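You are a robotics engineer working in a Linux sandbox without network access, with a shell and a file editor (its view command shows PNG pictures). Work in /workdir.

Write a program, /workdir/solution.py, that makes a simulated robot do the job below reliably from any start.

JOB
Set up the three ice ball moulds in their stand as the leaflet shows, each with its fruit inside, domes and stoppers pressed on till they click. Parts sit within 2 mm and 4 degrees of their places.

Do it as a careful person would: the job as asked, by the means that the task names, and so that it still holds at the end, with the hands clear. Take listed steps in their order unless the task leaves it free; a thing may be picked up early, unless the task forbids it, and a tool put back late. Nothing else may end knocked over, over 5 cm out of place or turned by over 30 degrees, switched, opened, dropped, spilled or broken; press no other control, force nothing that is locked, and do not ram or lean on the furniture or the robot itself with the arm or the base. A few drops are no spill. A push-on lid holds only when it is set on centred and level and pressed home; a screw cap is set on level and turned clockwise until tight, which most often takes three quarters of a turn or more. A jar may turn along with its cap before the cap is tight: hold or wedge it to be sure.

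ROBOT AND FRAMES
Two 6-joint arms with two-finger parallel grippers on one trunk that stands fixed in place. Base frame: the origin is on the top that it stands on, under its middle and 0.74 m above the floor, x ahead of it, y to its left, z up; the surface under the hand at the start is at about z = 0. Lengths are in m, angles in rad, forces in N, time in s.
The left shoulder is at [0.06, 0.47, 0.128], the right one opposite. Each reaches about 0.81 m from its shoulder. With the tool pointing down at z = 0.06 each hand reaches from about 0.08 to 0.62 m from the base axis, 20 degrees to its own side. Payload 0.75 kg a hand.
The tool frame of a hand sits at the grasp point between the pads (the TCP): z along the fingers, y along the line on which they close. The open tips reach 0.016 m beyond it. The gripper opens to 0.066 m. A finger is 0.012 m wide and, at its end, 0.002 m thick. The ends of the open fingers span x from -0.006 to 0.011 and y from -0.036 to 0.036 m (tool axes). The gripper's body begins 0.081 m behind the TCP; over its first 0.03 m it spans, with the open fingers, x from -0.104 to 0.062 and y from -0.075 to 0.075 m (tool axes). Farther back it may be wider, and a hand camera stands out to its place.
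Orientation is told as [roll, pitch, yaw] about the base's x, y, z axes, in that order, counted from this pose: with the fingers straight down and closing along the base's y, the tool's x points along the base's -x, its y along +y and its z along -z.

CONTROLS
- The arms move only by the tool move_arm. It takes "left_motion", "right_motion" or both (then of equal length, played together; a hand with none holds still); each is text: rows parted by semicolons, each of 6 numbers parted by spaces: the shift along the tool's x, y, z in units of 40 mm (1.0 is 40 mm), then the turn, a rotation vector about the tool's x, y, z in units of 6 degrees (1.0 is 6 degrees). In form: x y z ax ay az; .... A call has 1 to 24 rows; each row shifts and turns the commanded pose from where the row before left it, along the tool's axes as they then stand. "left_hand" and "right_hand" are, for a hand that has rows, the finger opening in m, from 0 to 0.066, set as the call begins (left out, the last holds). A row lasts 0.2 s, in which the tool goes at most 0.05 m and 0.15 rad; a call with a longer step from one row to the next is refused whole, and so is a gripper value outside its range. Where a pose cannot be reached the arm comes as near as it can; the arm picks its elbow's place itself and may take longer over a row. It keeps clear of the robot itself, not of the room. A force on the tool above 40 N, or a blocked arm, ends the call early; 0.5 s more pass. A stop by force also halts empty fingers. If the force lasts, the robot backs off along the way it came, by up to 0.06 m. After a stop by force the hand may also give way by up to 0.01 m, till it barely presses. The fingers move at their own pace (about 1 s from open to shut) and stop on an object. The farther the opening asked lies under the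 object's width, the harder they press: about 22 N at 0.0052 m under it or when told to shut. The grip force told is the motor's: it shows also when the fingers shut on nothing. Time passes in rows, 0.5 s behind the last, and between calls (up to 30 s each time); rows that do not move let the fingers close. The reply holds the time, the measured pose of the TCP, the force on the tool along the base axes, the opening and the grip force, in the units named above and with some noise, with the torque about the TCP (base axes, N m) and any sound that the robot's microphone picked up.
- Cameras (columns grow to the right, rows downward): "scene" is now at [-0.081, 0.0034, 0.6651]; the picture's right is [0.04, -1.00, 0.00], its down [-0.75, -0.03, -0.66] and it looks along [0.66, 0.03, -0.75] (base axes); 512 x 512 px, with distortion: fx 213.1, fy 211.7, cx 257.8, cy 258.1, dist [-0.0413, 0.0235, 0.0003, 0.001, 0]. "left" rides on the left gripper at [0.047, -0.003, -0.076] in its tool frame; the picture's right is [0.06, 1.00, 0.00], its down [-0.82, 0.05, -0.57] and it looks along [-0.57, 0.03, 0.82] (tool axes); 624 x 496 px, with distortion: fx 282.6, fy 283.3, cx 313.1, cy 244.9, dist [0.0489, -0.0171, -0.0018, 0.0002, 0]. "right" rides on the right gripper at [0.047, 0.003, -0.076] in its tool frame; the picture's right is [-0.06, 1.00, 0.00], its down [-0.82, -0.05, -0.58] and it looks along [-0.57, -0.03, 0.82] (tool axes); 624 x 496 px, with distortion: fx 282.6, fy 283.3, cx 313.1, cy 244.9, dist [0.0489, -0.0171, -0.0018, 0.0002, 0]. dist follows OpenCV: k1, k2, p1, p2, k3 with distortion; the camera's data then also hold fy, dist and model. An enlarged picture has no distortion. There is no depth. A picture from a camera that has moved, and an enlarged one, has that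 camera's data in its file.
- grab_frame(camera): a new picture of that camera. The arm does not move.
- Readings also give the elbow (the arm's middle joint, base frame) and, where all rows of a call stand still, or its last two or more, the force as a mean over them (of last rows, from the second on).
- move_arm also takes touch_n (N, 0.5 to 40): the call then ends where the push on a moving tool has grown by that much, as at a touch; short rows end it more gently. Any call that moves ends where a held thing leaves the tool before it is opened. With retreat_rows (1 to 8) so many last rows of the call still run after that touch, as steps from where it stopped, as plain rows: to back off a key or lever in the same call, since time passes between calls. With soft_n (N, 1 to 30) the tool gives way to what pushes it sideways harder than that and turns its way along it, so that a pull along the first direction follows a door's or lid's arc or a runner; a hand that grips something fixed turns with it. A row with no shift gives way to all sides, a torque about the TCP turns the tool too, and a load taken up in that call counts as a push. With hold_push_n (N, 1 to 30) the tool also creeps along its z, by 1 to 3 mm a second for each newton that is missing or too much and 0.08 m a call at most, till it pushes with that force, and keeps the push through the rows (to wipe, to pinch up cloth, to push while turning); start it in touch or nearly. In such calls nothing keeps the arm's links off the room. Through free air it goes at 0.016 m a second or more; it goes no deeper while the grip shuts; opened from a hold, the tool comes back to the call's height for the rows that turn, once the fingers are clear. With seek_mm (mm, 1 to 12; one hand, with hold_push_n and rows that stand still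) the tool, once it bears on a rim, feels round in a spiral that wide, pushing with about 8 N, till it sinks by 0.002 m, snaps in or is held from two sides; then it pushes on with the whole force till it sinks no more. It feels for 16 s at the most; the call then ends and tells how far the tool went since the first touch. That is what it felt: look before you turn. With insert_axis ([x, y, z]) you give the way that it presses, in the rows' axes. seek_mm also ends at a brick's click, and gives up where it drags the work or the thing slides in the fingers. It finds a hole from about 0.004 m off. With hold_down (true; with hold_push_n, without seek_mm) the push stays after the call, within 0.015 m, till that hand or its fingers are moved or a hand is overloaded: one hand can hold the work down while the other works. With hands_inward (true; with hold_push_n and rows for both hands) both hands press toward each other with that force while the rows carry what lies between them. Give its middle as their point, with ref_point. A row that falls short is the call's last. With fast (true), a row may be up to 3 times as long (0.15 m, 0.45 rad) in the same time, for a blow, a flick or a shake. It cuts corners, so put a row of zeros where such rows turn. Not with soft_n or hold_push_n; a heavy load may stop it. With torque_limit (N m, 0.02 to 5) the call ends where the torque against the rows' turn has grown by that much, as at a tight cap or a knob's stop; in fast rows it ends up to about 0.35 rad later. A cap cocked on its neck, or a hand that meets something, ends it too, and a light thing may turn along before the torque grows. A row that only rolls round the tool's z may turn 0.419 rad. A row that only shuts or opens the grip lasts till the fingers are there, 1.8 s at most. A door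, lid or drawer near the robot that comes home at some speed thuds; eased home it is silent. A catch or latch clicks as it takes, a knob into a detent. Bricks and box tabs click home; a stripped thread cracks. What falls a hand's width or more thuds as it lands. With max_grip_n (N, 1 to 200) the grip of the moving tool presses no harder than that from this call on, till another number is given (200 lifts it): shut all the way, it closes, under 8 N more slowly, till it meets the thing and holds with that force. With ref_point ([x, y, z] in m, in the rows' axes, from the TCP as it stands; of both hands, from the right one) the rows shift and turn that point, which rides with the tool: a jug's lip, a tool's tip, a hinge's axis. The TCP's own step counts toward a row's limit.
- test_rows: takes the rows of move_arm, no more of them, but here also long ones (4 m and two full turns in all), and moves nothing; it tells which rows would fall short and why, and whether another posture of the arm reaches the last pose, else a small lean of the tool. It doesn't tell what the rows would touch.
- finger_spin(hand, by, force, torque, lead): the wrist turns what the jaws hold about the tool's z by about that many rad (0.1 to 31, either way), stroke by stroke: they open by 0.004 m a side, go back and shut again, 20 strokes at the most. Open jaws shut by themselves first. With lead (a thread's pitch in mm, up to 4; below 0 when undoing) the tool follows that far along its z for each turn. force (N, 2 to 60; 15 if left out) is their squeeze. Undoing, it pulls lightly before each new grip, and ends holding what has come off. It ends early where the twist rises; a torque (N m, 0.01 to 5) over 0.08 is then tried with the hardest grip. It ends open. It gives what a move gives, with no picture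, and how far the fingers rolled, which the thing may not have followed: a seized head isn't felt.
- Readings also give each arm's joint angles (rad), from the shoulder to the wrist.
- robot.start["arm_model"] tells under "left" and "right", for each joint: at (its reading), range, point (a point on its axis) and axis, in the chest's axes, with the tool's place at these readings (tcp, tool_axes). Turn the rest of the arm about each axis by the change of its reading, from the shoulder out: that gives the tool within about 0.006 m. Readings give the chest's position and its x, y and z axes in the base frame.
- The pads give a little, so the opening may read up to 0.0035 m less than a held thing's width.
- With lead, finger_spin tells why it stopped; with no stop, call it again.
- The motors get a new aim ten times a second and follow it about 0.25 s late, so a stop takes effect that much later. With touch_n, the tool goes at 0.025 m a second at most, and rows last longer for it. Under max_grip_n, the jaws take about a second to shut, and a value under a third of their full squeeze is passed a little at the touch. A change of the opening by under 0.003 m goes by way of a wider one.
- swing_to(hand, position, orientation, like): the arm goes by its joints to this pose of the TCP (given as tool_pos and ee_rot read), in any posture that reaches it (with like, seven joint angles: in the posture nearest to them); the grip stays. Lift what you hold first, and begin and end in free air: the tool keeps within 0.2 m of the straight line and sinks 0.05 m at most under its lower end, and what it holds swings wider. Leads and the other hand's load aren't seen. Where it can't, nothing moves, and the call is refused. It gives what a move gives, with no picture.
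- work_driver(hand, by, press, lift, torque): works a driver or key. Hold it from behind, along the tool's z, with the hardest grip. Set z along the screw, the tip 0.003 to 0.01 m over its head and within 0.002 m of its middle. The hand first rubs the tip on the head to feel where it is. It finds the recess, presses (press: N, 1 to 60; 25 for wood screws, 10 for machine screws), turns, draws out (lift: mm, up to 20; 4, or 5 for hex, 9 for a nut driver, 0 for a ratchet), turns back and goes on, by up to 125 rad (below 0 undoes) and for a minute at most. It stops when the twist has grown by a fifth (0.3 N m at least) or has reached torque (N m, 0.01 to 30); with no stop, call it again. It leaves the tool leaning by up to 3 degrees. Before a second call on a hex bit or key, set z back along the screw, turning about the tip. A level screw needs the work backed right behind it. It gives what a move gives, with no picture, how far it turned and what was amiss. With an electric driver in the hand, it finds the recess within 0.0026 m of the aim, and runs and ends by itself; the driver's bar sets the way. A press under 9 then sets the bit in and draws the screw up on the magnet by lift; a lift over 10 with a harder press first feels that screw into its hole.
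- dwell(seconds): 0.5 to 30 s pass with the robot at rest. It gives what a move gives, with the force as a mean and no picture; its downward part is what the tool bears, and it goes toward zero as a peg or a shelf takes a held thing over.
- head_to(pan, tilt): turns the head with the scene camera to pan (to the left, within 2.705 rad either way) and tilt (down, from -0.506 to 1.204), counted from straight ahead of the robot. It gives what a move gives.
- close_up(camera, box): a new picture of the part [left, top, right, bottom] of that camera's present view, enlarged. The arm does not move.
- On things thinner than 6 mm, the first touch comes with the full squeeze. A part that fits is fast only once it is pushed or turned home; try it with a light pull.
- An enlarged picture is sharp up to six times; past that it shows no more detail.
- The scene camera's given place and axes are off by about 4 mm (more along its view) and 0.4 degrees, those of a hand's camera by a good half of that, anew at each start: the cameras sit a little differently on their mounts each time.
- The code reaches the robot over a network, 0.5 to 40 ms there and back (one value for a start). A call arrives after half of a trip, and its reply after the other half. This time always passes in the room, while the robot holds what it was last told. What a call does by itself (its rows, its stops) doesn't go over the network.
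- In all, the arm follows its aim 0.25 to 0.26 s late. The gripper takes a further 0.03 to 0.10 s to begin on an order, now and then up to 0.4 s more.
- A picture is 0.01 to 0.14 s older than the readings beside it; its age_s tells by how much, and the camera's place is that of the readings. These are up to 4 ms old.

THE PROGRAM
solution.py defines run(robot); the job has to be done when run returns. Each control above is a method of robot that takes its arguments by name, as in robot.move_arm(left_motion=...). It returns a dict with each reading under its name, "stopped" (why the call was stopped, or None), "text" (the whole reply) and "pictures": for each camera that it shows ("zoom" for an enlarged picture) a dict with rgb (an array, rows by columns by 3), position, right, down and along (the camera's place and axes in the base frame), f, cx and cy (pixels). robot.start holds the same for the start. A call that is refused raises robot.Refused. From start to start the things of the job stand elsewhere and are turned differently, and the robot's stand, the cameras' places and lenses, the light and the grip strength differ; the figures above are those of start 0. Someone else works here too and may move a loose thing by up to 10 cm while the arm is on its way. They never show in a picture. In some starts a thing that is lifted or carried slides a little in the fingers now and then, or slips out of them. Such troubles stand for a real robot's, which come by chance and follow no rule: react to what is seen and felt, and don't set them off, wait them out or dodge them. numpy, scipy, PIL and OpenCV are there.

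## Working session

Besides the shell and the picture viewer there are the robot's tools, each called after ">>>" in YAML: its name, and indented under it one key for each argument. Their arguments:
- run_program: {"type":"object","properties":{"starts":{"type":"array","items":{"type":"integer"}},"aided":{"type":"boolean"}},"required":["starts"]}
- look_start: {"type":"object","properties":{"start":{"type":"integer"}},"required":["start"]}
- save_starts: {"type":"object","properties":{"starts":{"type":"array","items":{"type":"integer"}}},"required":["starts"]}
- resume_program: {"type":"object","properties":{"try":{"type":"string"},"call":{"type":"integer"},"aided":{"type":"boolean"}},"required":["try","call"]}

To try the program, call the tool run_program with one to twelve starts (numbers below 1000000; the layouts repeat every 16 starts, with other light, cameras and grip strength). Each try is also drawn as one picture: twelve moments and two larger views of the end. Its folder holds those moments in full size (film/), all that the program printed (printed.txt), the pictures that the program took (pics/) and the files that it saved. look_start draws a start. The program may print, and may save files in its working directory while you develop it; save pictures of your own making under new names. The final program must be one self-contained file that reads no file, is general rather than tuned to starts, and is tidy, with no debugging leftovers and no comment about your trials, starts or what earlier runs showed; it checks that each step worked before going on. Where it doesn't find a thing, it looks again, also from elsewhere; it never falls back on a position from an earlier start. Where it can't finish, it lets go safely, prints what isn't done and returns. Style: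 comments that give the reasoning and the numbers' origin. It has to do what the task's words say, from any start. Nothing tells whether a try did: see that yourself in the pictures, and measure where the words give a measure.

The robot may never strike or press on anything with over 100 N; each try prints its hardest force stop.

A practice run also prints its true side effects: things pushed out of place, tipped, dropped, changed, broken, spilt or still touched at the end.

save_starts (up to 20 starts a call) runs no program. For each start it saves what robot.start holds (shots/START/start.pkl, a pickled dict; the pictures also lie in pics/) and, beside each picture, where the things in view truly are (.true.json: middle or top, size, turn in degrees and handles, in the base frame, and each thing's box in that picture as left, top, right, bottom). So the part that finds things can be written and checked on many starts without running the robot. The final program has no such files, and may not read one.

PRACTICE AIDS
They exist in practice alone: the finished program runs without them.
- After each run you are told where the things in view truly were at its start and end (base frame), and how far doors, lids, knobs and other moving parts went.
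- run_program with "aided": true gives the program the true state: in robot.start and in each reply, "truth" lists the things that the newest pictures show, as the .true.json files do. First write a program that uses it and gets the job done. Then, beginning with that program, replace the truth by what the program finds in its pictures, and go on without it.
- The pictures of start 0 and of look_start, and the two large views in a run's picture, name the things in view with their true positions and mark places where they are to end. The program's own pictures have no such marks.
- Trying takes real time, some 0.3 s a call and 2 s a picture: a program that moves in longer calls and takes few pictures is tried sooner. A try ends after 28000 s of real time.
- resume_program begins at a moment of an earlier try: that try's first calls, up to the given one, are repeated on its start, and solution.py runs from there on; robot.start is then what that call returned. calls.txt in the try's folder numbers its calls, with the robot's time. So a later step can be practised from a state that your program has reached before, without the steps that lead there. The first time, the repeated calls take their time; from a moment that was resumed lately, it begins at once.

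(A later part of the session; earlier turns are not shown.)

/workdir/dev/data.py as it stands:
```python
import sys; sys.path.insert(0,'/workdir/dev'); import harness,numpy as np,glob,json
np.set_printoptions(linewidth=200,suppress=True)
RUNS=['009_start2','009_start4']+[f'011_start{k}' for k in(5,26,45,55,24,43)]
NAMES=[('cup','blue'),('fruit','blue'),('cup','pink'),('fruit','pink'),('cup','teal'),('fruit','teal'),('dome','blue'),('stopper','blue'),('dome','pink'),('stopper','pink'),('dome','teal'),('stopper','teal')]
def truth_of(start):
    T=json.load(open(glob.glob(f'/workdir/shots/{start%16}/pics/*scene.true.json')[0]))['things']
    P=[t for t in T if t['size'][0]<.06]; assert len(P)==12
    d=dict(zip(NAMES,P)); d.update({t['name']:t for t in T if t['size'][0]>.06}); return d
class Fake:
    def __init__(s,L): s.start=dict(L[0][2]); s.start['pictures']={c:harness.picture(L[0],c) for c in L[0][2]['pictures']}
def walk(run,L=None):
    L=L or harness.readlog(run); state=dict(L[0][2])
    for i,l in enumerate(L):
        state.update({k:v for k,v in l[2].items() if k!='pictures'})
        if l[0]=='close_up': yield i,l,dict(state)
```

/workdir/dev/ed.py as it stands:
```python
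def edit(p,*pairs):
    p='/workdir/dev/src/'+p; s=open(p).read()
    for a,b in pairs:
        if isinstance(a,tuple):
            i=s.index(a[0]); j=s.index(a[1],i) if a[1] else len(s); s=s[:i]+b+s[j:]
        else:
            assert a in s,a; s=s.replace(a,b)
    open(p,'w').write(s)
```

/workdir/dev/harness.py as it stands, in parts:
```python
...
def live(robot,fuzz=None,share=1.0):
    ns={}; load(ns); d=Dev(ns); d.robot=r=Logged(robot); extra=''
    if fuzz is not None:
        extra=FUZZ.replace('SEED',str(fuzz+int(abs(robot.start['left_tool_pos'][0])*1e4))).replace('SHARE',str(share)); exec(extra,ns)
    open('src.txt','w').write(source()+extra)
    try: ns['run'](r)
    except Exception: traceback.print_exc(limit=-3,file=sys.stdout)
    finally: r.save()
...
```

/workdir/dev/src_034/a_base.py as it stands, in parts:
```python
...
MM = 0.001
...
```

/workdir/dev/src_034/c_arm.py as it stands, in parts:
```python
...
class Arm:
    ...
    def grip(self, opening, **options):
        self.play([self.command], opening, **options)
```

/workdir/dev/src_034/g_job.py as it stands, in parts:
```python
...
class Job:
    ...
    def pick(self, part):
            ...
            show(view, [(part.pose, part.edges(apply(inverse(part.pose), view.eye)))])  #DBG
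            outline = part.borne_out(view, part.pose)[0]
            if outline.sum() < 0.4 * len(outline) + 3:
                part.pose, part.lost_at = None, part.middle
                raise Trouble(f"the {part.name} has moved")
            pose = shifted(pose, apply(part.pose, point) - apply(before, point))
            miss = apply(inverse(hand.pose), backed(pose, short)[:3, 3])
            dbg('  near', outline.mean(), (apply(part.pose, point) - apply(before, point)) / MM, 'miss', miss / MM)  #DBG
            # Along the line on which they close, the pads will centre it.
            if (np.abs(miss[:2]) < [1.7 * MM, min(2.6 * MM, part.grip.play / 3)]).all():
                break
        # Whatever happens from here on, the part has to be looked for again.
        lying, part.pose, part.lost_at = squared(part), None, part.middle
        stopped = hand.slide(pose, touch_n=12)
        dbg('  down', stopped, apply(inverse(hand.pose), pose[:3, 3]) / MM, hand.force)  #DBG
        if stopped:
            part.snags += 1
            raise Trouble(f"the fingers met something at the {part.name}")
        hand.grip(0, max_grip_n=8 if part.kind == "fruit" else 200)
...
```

```bash
cd /workdir; awk '$1>=293 && $1<=400' runs/035_start206/dbg.txt | cut -c1-220; echo; awk '$1>=148 && $1<=175' runs/035_start202/dbg.txt | cut -c1-200; echo;  awk '$1>=66 && $1<=112' runs/035_start212/dbg.txt | cut -c1-200; cat dev/pv.py
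```

```text
293    on seat 0.81 0.81
293    mounted blue [2.36 0.63]
293    on seat 0.76 0.76
293    mounted pink [1.94 0.72]
293    on seat 0.78 0.78
293    mounted teal [1.51 0.88]
293 == blue stopper
294  plan left 0.81 tilt 10.00 lean 10.00 [-1.04 0.85 0.89 0.07 1.25 -0.29]
296   sight ((1.23, blue stopper, 0, 2))
296   spot [0.04 -0.50 0.00] 1.62
297  plan left 0.83 tilt 10.00 lean 10.00 [-1.04 0.86 0.89 0.07 1.25 -0.29]
299   near 0.78 [-0.58 1.06 -0.52] miss [-3.4 3.0 -9.5]
301   near 0.86 [-0.05 -0.87 0.68] miss [0.6 0.4 5.0]
302   down None [-1.1 -1.1 -3.3] [-0.90 1.10 2.00]
303   width 16.40 17.60
305   held 0.69 0.69 [-0.09 0.04 1.07] [0.00 0.00 -0.00]
305    taken [0.09 0.03 0.73]
306  seat 0.58 [-0.97 0.16 1.82 -0.04 1.03 0.36]
309   held 0.65 0.65 [-0.20 0.16 0.55] [0.00 0.00 -0.00]
309   line 0.65 [0.52 -0.30 -0.55] [-0.25 0.32 0.13] miss [-5.0 0.4 -4.5] 0.60
311   held 0.59 0.59 [-0.06 -0.01 0.31] [0.02 -0.00 -0.00]
311   line 0.63 [1.84 -0.18 0.01] [-0.31 0.14 0.20] miss [-0.15 -2.63 0.64] 0.17
313   held 0.61 0.61 [0.07 0.10 0.19] [0.00 -0.01 -0.00]
313   line 0.63 [0.97 -0.15 0.40] [-0.37 0.25 0.09] miss [0.28 -0.48 -0.74] 0.08
314    press 5.80 None [1.3 0.7 5.6] [1.10 -0.30 0.40] False
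315    press 1.80 None [0.5 0.6 3.2] [0.90 -0.70 2.10] False
316    press -2.20 None [0.55 0.11 0.30] [-0.2 -0.6 8.6] False
317    press -6.20 None [0.97 -0.33 -0.46] [-2.3 3.2 15.4] False
319    seek 10 [2.76 -1.50 0.60] [-0.50 1.40 3.10] False stopped in row 2 (left hand): the force on the tool changed by as much as was asked; the commanded pose now lies on the row's line, as far along as the tool got
321    seek 16 [1.49 0.35 -0.39] [-1.5 1.5 5.7] False stopped in row 3 (left hand): the force on the tool changed by as much as was asked; the commanded pose now lies on the row's line, as far along as the tool got
326   held 0.68 0.68 [0.14 0.05 0.18] [0.35 -0.96 -0.05]
326    taken [0.10 0.05 0.25]
327  seat 0.56 [-0.97 0.17 1.81 -0.02 1.04 0.34]
330   held 0.63 0.63 [-0.10 0.00 0.08] [0.01 -0.00 -0.00]
330   line 0.65 [1.59 0.28 -0.06] [-0.19 0.62 -0.13] miss [-3.04 -0.71 1.07] 0.48
332   held 0.64 0.64 [0.10 -0.09 -0.22] [0.02 -0.01 -0.00]
332   line 0.61 [1.87 0.05 -0.54] [0.05 0.83 0.05] miss [0.59 1.33 -1.62] 0.74
334   held 0.61 0.61 [0.33 -0.01 -0.44] [0.00 -0.02 -0.00]
334   line 0.61 [2.10 -0.59 -0.13] [-0.27 0.75 0.17] miss [-1.04 -1.35 0.25] 0.04
336   held 0.60 0.60 [0.29 -0.01 -0.37] [0.00 -0.01 -0.00]
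336   line 0.62 [1.68 -0.52 -0.04] [-0.16 0.76 0.03] miss [-0.97 -1.73 -0.21] 0.37
338   held 0.61 0.61 [0.16 -0.06 -0.26] [0.02 -0.01 -0.00]
338   line 0.60 [1.20 -0.11 0.11] [-0.04 0.90 0.09] miss [0.94 0.78 -0.86] 0.26
339    press 5.80 None [1.4 0.9 6.3] [-0.70 0.20 1.00] False
340    press 1.80 None [1.2 -0.1 3.4] [0.40 -1.00 1.50] False
341    press -2.20 None [1.00 -0.30 0.10] [-1.1 0.3 6.3] False
342    press -6.20 None [1.47 -0.89 -0.32] [-2.1 2.8 15.0] False
344    seek 10 [1.51 -0.60 0.63] [-0.80 -0.30 1.80] False stopped in row 2 (left hand): the force on the tool changed by as much as was asked; the commanded pose now lies on the row's line, as far along as the tool got
346    seek 16 [2.42 0.55 0.37] [-0.40 -1.10 0.50] False stopped in row 2 (left hand): the force on the tool changed by as much as was asked; the commanded pose now lies on the row's line, as far along as the tool got
351   held 0.67 0.72 [-0.82 0.10 1.06] [-0.23 2.30 -0.01]
351    taken [-0.30 0.06 0.12]
352  seat 0.61 [-0.97 0.15 1.84 -0.05 1.00 0.37]
355   held 0.66 0.66 [-0.38 0.03 0.68] [-0.01 0.00 0.00]
355   line 0.67 [2.23 -0.42 -0.22] [-0.14 0.40 0.06] miss [-3.5 -0.5 -0.2] 0.58
357   held 0.65 0.65 [-0.38 -0.02 0.68] [0.01 0.02 -0.00]
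357   line 0.63 [1.46 -0.08 -0.50] [0.03 0.59 0.24] miss [0.10 -0.78 0.31] 0.37
358    press 5.80 None [-0.1 0.6 6.5] [0.00 -0.20 2.80] False
359    press 1.80 None [0.36 0.09 1.82] [-0.20 -0.60 1.60] False
360    press -2.20 None [1.24 -0.99 0.98] [-0.9 1.6 11.0] False
361    press -6.20 None [1.57 -0.47 0.26] [-2.7 3.9 15.2] False
363    seek 10 [3.4 -2.7 1.4] [-1.9 1.6 4.4] False stopped in row 2 (left hand): the force on the tool changed by as much as was asked; the commanded pose now lies on the row's line, as far along as the tool got
365    seek 16 [-0.03 1.33 1.16] [-0.30 -1.00 -0.30] False stopped in row 3 (left hand): the force on the tool changed by as much as was asked; the commanded pose now lies on the row's line, as far along as the tool got
366  doubt blue cup
366 !! the blue stopper does not go in
367  relay (0.14, [0.18 0.10 0.03])
371   held 0.64 0.64 [0.13 -0.05 0.00] [0.01 0.01 -0.00]
371    taken [0.07 -0.05 0.11]
373   set down [0.62 -0.32 -0.17] [-0.30 -0.80 1.50]
380    on seat 0.81 0.81
380    mounted pink [1.96 0.84]
380    on seat 0.77 0.77
380    mounted teal [1.44 0.90]
380 == blue cup
383    on seat 0.81 0.81
383   seat? 0.62 [2.05 -0.24 -0.11] [0.18 0.68 1.33]
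388    on seat 0.82 0.82
388    mounted pink [1.38 0.90]
388    on seat 0.77 0.77
388    mounted teal [1.21 0.89]
388 == blue stopper
389  plan left 0.22 tilt 0.00 lean 0.00 [-1.27 0.27 1.90 0.03 0.99 0.02]
391   sight ((1.22, blue stopper, -1, 0))
391   spot [0.79 0.16 0.00] 0.14
392  plan left 0.23 tilt 0.00 lean 0.00 [-1.26 0.27 1.90 0.03 0.99 0.03]
394   near 0.79 [0.54 -0.28 -0.08] miss [0.86 0.90 1.40]
395   down None [-0.13 0.61 -0.06] [-0.60 -0.20 1.40]
396   width 16.10 17.60
398   held 0.67 0.67 [0.52 -0.00 0.94] [-0.00 -0.00 -0.00]
398    taken [0.35 0.01 1.25]
399  seat 0.24 [-1.00 0.26 1.66 0.03 1.24 0.31]

148    on seat 0.73 0.73
148    mounted blue [1.22 0.67]
148    on seat 0.77 0.77
148    mounted pink [1.86 1.10]
148    on seat 0.78 0.78
148    mounted teal [1.85 1.45]
148 == melon ball
149  plan left 0.56 tilt 0.00 lean 0.00 [-0.54 -0.54 2.76 0.01 0.92 0.01]
151   sight ((0.94, melon ball, 9, 0))
151   spot [0.94 -1.60 0.00] 0.00
152  plan left 0.57 tilt 0.00 lean 0.00 [-0.55 -0.53 2.76 0.01 0.92 0.00]
154   near 0.94 [0.24 0.66 -1.32] miss [0.02 0.27 1.62]
155   down it is not where it was sent [1.4 0.6 7.8] [0.20 0.10 2.30]
155 !! the fingers met something at the melon ball
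162    on seat 0.74 0.74
162    mounted blue [1.11 0.70]
162    on seat 0.77 0.77
162    mounted pink [2.14 1.18]
162    on seat 0.76 0.76
162    mounted teal [1.78 1.40]
162 == melon ball
163   refused left 0.27 [-0.42 -0.39 2.67 -0.07 1.03 -0.35]
164   refused left 0.30 [-0.66 -0.39 2.67 0.09 1.03 0.37]
165   refused left 0.56 [-0.26 -0.26 2.61 -0.18 1.11 -0.38]
166   refused left 0.59 [-0.82 -0.26 2.61 0.20 1.11 0.41]
167  plan left 0.95 tilt 30.00 lean 30.00 [-0.53 -0.06 2.47 0.01 1.25 0.01]
169   sight ((0.98, melon ball, 9, 0))
169   spot [1.87 -1.56 0.00] 0.00
170  plan left 0.95 tilt 30.00 lean 30.00 [-0.54 -0.05 2.46 0.01 1.26 0.01]
172   near 0.98 [-0.06 0.02 -0.85] miss [1.28 0.06 2.66]
173   down None [0.50 -0.53 -0.13] [0.50 0.20 1.80]
174   width 23.10 24.00

66    on seat 0.77 0.77
66    mounted blue [1.14 0.12]
66 == pink cup
67  plan left 0.52 tilt 0.05 lean 0.00 [-0.33 0.33 1.79 0.01 1.05 0.05]
69   sight ((1.37, pink cup, -1, 0), (1.05, pink dome, 20, 0), (1.00, pink dome, 20, 0))
69   spot [0.24 -2.94 -0.47] 0.15
70  plan left 0.53 tilt 0.15 lean 0.00 [-0.33 0.34 1.79 0.01 1.05 0.04]
72   near 0.91 [0.57 0.66 0.66] miss [-0.12 0.72 -0.49]
73   down None [0.86 0.87 -0.48] [0.00 -1.70 1.00]
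74   width 54.60 57.00
76   held 0.72 0.72 [-0.37 0.01 -0.32] [-0.20 0.14 0.02]
76    taken [-0.33 0.01 -0.38]
77  seat 0.72 [-1.07 0.53 1.44 0.01 1.20 -0.16]
81   held 0.80 0.80 [-0.07 0.01 0.05] [0.08 -0.02 -0.00]
81    taken [-0.06 0.01 0.04]
81   line 0.63 [-0.87 0.65 -0.03] [0.31 0.44 0.17] miss [-0.31 -1.46 -2.28] 0.38
83   held 0.81 0.81 [-0.05 -0.00 0.08] [-0.01 -0.19 -0.00]
83    taken [-0.04 -0.01 0.07]
83   line 0.61 [-0.21 0.40 0.82] [0.16 0.49 0.32] miss [-1.35 -0.12 0.27] 0.37
85   held 0.82 0.82 [0.04 -0.01 -0.08] [-0.07 0.16 0.00]
85    taken [0.03 -0.01 -0.07]
85   line 0.62 [-0.01 0.61 0.14] [0.20 0.53 0.24] miss [0.28 1.29 0.14] 0.26
86    press 11.00 None [0.9 -0.6 11.8] [-0.40 0.50 2.20] False
87    press 7.00 None [0.8 -0.4 6.4] [0.00 -0.30 0.30] False
88    press 3.00 None [0.75 -0.31 3.10] [-0.60 -0.60 0.00] True
89    press -1.00 None [0.65 -0.13 0.26] [0.0 0.6 6.1] True
92    on seat 0.61 0.61
92   seat? 0.62 [-0.59 0.35 0.21] [0.87 1.51 2.94]
97    on seat 0.78 0.78
97    mounted blue [1.11 0.29]
97    on seat 0.66 0.66
97    mounted pink [3.3 11.9]
97  doubt pink cup
97 == pink cup
100    on seat 0.65 0.65
100   seat? 0.63 [-0.72 0.13 0.22] [0.42 1.13 2.79]
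105    on seat 0.77 0.77
105    mounted blue [1.19 0.74]
105 == teal cup
106  plan left 1.11 tilt 15.73 lean 10.00 [-0.99 -0.50 2.73 0.36 0.94 2.39]
109   sight ((1.25, teal cup, -1, 23), (1.04, teal dome, 8, 168), (1.03, teal dome, 9, 167))
109   spot [0.60 0.30 -0.74] 23.35
110  plan left 1.10 tilt 15.48 lean 10.00 [-0.99 -0.49 2.73 0.35 0.94 2.36]
112   near 0.98 [-0.59 0.64 -0.50] miss [-1.01 -1.27 1.55]
# show the pictures taken at calls of a run: pv.py RUN NCOLS call...
import harness,sys,cv2,numpy as np,glob,pickle
run,cols=sys.argv[1],int(sys.argv[2]); ims=[]; cache={}
for c in map(int,sys.argv[3:]):
    for j in range(c,c+8):
        if j//100 not in cache: cache={j//100:pickle.load(open(f'/workdir/runs/{run}/log{j//100:02d}.pkl','rb'))}
        l=cache[j//100][j%100]
        if l[2]['pictures']: break
    im=cv2.imdecode(list(l[2]['pictures'].values())[0]['rgb'],1)[...,::-1]
    w=1320//cols; h=int(w*0.8); k=min(w/im.shape[1],h/im.shape[0]); im=cv2.resize(im,None,fx=k,fy=k,interpolation=cv2.INTER_AREA)
    o=np.zeros((h,w,3),np.uint8); o[:im.shape[0],:im.shape[1]]=im[:h,:w]
    cv2.putText(o,str(j),(3,16),0,0.55,(0,0,0),3); cv2.putText(o,str(j),(3,16),0,0.55,(255,255,255),1); ims.append(o)
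while len(ims)%cols: ims.append(0*ims[0])
cv2.imwrite('/workdir/view/p.png',np.vstack([np.hstack(ims[i:i+cols]) for i in range(0,len(ims),cols)]))
```

```bash
cd /workdir/dev; cat l.py; python3 l.py 035_start206 316 317 318 319 320 321 | cut -c1-420; awk '$1>=399 && $1<=415' ../runs/035_start206/dbg.txt | cut -c1-160; python3 pv.py 035_start206 3 305 313 326 338 383 404
```

```text
from data import *
L=harness.readlog(sys.argv[1])
for i in map(int,sys.argv[2:]):
    n,k,r,_=L[i]; side='left' if any('left' in str(x) for x in list(k)+list(k.values())) else 'right'
    print('--',i,n,{a:(b if 'motion' not in a else f"{b.count(';')+1} rows") for a,b in k.items()})
    print(' | '.join(x for x in r['text'].split('\n') if not x.startswith(('chest','head','left' if side=='right' else 'right')) and 'elbow' not in x and 'allow' not in x))
-- 316 move_arm {'left_motion': '2 rows'}
time: 469.3 | left_tool_pos: [0.2881, 0.13, 0.0969] | left_ee_rot: [0.011, -0.154, -1.309] | left_ft_force: [-0.2, -0.6, 8.6] | left_moment: [0.17, 0.07, 0.0] | left_gripper_width: 0.0165 | left_gripper_force: 33.2 | left_joint angles: [0.96, 0.155, 0.0, 1.829, 0.051, 1.011, -0.374]
-- 317 move_arm {'left_motion': '2 rows'}
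time: 470.2 | left_tool_pos: [0.2884, 0.1295, 0.0969] | left_ee_rot: [0.012, -0.161, -1.309] | left_ft_force: [-2.3, 3.2, 15.4] | left_moment: [0.24, 0.17, -0.01] | left_gripper_width: 0.0165 | left_gripper_force: 32.7 | left_joint angles: [0.96, 0.154, 0.0, 1.834, 0.051, 1.0, -0.374]
-- 318 move_arm {'left_motion': '2 rows', 'hold_push_n': 10, 'seek_mm': 4, 'insert_axis': [0.179165673122219, -0.007005651026784483, 0.9837939735678143]}
time: 486.9 | left_tool_pos: [0.29, 0.1281, 0.0972] | left_ee_rot: [0.0, -0.161, -1.323] | left_ft_force: [-7.4, 4.0, 13.2] | left_mean force: [-0.81, 0.35, 9.48] | left_moment: [0.03, 0.14, 0.03] | left_gripper_width: 0.0165 | left_gripper_force: 32.4 | left_joint angles: [0.951, 0.162, 0.0, 1.819, 0.068, 1.012, -0.405] | the left tool went since the first touch: [0.0018, -0.0012, 0.0006]
-- 319 move_arm {'left_motion': '4 rows', 'touch_n': 1}
time: 487.9 | left_tool_pos: [0.2896, 0.1281, 0.0971] | left_ee_rot: [-0.002, -0.159, -1.325] | left_ft_force: [-0.5, 1.4, 3.1] | left_moment: [-0.02, -0.03, -0.03] | left_gripper_width: 0.0162 | left_gripper_force: 33.2 | left_joint angles: [0.951, 0.162, 0.0, 1.819, 0.068, 1.014, -0.407] | stopped in row 2 (left hand): the force on the tool changed by as much as was asked; the commanded pose now lies on the row's l
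-- 320 move_arm {'left_motion': '2 rows', 'hold_push_n': 16, 'seek_mm': 4, 'insert_axis': [0.1785684118796778, 0.004484276359764245, 0.9839172798280835]}
time: 505.0 | left_tool_pos: [0.2885, 0.1304, 0.0965] | left_ee_rot: [0.007, -0.195, -1.333] | left_ft_force: [-3.6, -0.1, 13.8] | left_mean force: [-1.26, 0.16, 9.32] | left_moment: [0.06, 0.1, 0.05] | left_gripper_width: 0.0162 | left_gripper_force: 32.8 | left_joint angles: [0.946, 0.138, 0.0, 1.861, 0.082, 0.963, -0.429] | the left tool went since the first touch: [-0.001, 0.0029, -0.0005]
-- 321 move_arm {'left_motion': '5 rows', 'touch_n': 1}
time: 506.1 | left_tool_pos: [0.2885, 0.1302, 0.0966] | left_ee_rot: [0.006, -0.195, -1.335] | left_ft_force: [-1.5, 1.5, 5.7] | left_moment: [0.01, -0.05, 0.0] | left_gripper_width: 0.0162 | left_gripper_force: 32.7 | left_joint angles: [0.946, 0.138, 0.0, 1.861, 0.084, 0.962, -0.431] | stopped in row 3 (left hand): the force on the tool changed by as much as was asked; the commanded pose now lies on the row's line,
399  seat 0.24 [-1.00 0.26 1.66 0.03 1.24 0.31]
402   held 0.65 0.65 [0.33 -0.05 -0.78] [-0.01 0.01 -0.00]
402   line 0.65 [0.95 0.05 -0.97] [-0.24 0.58 0.06] miss [-3.03 -1.17 0.18] 0.47
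404   held 0.62 0.62 [0.31 0.01 -0.41] [-0.00 -0.01 -0.00]
404   line 0.60 [0.70 -0.46 -0.90] [-0.52 1.08 -0.06] miss [-1.31 -0.41 0.87] 0.48
406   held 0.64 0.64 [0.38 -0.02 -0.49] [-0.00 -0.00 0.00]
406   line 0.58 [0.67 -0.59 -1.15] [-0.56 1.20 -0.13] miss [-0.05 -0.92 -0.50] 0.23
407    press 5.80 None [0.0 -0.2 6.0] [-0.20 -0.70 1.40] False
408    press 1.80 None [0.06 -0.24 1.78] [-0.30 -1.20 1.50] False
409    press -2.20 None [0.31 0.07 0.37] [-1.1 -0.9 7.2] True
412   seat? 0.63 [0.36 -0.95 -0.33] [0.0 3.5 0.0]
412 True
```

View /workdir/view/p.png

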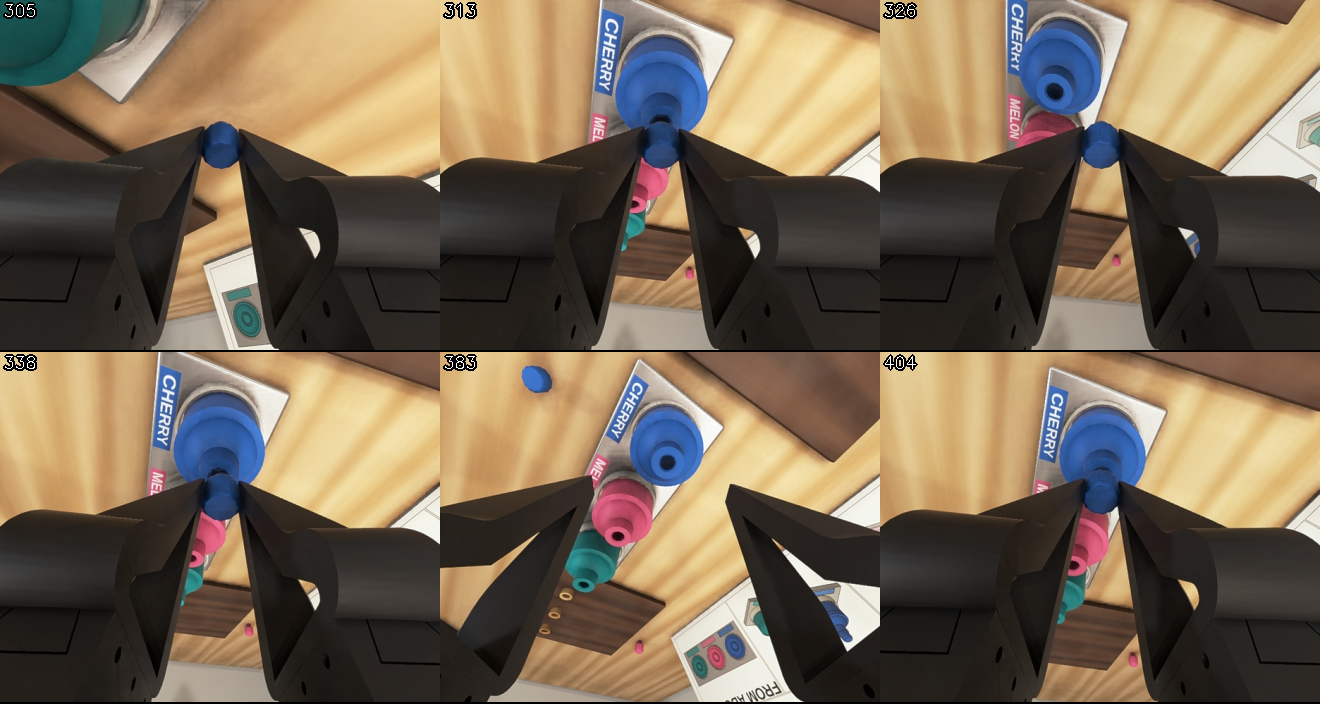

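```bash
cd /workdir; cat > /tmp/st.py <<'EOF'
import glob,re,numpy as np
R=[]
for f in sorted(glob.glob('runs/03[0-9]_*/dbg.txt')):
    cur=None;near=None
    for l in open(f):
        w=l.split()
        if w[1]=='==': cur=' '.join(w[2:])
        if w[1]=='near': near=[float(x) for x in re.findall(r'\[([^\]]*)\]',l)[1].split()]
        if w[1]=='down' and w[2]=='None':
            d=[float(x) for x in re.findall(r'\[([^\]]*)\]',l)[0].split()]; R.append((f[5:17],cur,near,d))
N=np.array([r[2] for r in R]);D=np.array([r[3] for r in R]);print(len(R))
print('near',N.mean(0).round(2),N.std(0).round(2),'down',D.mean(0).round(2),D.std(0).round(2),np.percentile(D[:,2],[0,1,5,50,95,99,100]))
print(np.corrcoef(N[:,2],D[:,2])[0,1])
for r in R:
    if abs(r[3][2])>1.8 or abs(r[2][2])>3.5: print(r)
EOF
python3 /tmp/st.py
```

```text
385
near [ 0.08  0.26 -0.11] [0.8  1.02 1.72] down [ 0.1  -0.35  0.48] [0.81 0.78 0.95] [-3.3    -1.5916 -0.984   0.5     2.01    3.1496  4.7   ]
-0.3481936145087639
('030_start1/d', 'pink cup', [0.12, -1.53, -0.45], [-0.22, -1.38, 1.85])
('030_start1/d', 'teal stopper', [-0.45, 1.27, -1.6], [-0.26, -0.1, 2.11])
('030_start10/', 'cherry', [0.3, 1.7, 3.7], [0.72, -0.85, -0.46])
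('030_start10/', 'teal dome', [1.2, 0.86, -2.26], [0.24, 0.04, 2.41])
('030_start14/', 'grape', [-1.2, 0.65, -2.12], [1.92, -0.35, 2.01])
('030_start15/', 'melon ball', [0.74, 0.54, 0.16], [1.09, -0.73, 1.86])
('030_start15/', 'blue stopper', [-0.56, -0.05, -2.5], [1.4, -1.3, 4.7])
('031_start13/', 'teal cup', [-1.3, 2.4, -4.9], [2.17, -1.37, 3.14])
('031_start13/', 'teal cup', [-1.3, 2.4, -4.9], [0.86, 1.35, 1.43])
('031_start13/', 'melon ball', [-0.31, 0.32, 0.06], [0.9, -1.0, 1.86])
('031_start13/', 'pink dome', [0.62, 0.02, 0.71], [-0.18, -0.95, -1.81])
('031_start16/', 'pink cup', [-0.4, 1.5, -5.8], [-0.1, 0.27, -0.15])
('031_start16/', 'cherry', [-0.9, 0.7, 3.8], [0.46, -0.39, 0.97])
('031_start16/', 'grape', [0.5, -1.0, 4.6], [-1.15, 0.57, -2.57])
('031_start16/', 'teal dome', [-1.3, 0.8, -3.7], [-0.43, -0.05, -0.09])
('031_start16/', 'pink stopper', [-1.7, 1.1, -3.9], [-2.03, -0.07, -0.37])
('032_start18/', 'teal cup', [-1.0, -0.1, -1.72], [1.5, 0.0, 4.0])
('032_start18/', 'pink dome', [0.12, -1.77, 1.14], [1.12, -0.34, 2.01])
('032_start23/', 'pink cup', [-0.7, 0.1, -4.1], [0.06, 0.03, 0.52])
('032_start23/', 'pink dome', [-0.32, -0.11, -1.49], [1.74, 0.42, 2.32])
('032_start23/', 'teal dome', [0.94, 0.78, 1.05], [-0.98, 0.36, 1.88])
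('032_start23/', 'blue stopper', [0.2, 1.1, 4.4], [-0.42, -0.2, -0.16])
('032_start23/', 'pink stopper', [0.47, 2.08, 0.63], [-1.37, -0.63, -2.56])
('032_start23/', 'teal stopper', [-1.4, 1.6, -4.3], [-0.16, -0.69, 0.71])
('032_start23/', 'teal stopper', [0.49, 2.5, -3.07], [-0.52, 0.16, 2.28])
('033_start24/', 'pink stopper', [1.42, 2.4, -2.75], [-0.2, -0.19, 1.89])
('033_start26/', 'blue cup', [-0.38, 0.04, -0.59], [0.23, 1.28, 2.14])
('033_start26/', 'teal dome', [-0.41, 1.49, -2.74], [1.15, 0.17, 2.01])
('033_start34/', 'pink cup', [0.58, 0.61, -1.55], [1.49, -0.43, 2.12])
('033_start34/', 'grape', [0.2, 2.47, 0.92], [-0.69, 0.74, 2.04])
('033_start45/', 'pink dome', [0.8, -0.9, 3.8], [0.83, -1.55, 1.14])
('035_start201', 'blue stopper', [0.4, 0.5, -4.5], [-0.41, 0.63, 0.53])
('035_start202', 'teal dome', [0.8, 1.8, -4.2], [0.6, 0.8, 3.9])
('035_start204', 'grape', [0.99, 0.35, 0.49], [1.05, 0.14, 2.15])
('035_start204', 'teal dome', [-1.2, -0.01, -2.49], [0.78, 0.28, 1.82])
('035_start205', 'grape', [0.29, 0.31, 0.03], [1.61, -0.66, 1.82])
('035_start205', 'pink dome', [-0.31, 0.41, -1.61], [0.13, -0.4, 2.39])
('035_start206', 'blue stopper', [0.6, 0.4, 5.0], [-1.1, -1.1, -3.3])
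('035_start206', 'pink stopper', [0.1, -1.6, -4.8], [0.38, -2.37, -0.07])
('035_start207', 'pink dome', [-1.5, 0.2, -3.9], [1.3, -1.7, 3.2])
('035_start208', 'cherry', [-0.9, 0.5, 4.0], [0.66, -0.05, -0.13])
('035_start209', 'pink dome', [-1.3, 0.2, -4.0], [0.43, -0.17, 2.59])
('035_start211', 'grape', [-1.07, 1.0, -2.01], [0.28, 1.07, 2.19])
('035_start211', 'blue dome', [-1.0, 2.1, -6.3], [-0.4, 0.31, 1.36])
('035_start214', 'cherry', [-0.2, -0.5, 5.1], [-0.76, -1.76, -0.29])
('035_start214', 'melon ball', [-0.27, -1.36, 3.2], [0.76, -1.21, 2.1])
('035_start215', 'teal cup', [-0.81, 0.29, -0.28], [-0.1, 0.77, 1.84])
('035_start215', 'pink dome', [-0.23, 1.95, -2.53], [0.78, -1.03, 2.26])
('035_start215', 'blue stopper', [-0.9, -0.7, -6.9], [0.6, -0.35, 2.39])
```

```bash
cd /workdir/dev; cat > /tmp/e.py <<'EOF'
from ed import edit
edit('g_job.py',
("""            # Along the line on which they close, the pads will centre it.
            if (np.abs(miss[:2]) < [1.7 * MM, min(2.6 * MM, part.grip.play / 3)]).all():
""","""            # Along the line on which they close, the pads will centre it. A miss in depth means
            # that a joint has stuck, and will jump on the way down.
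            if (np.abs(miss) < [1.7 * MM, min(2.6 * MM, part.grip.play / 3), 3.5 * MM]).all():
"""))
EOF
PYTHONPATH=. python3 /tmp/e.py; cd /workdir; cat > solution.py <<'EOF'
import sys; sys.path.insert(0,'/workdir/dev')
import harness
def run(robot): harness.live(robot, fuzz=77, share=0.4)
EOF
```

```text
(no output)
```

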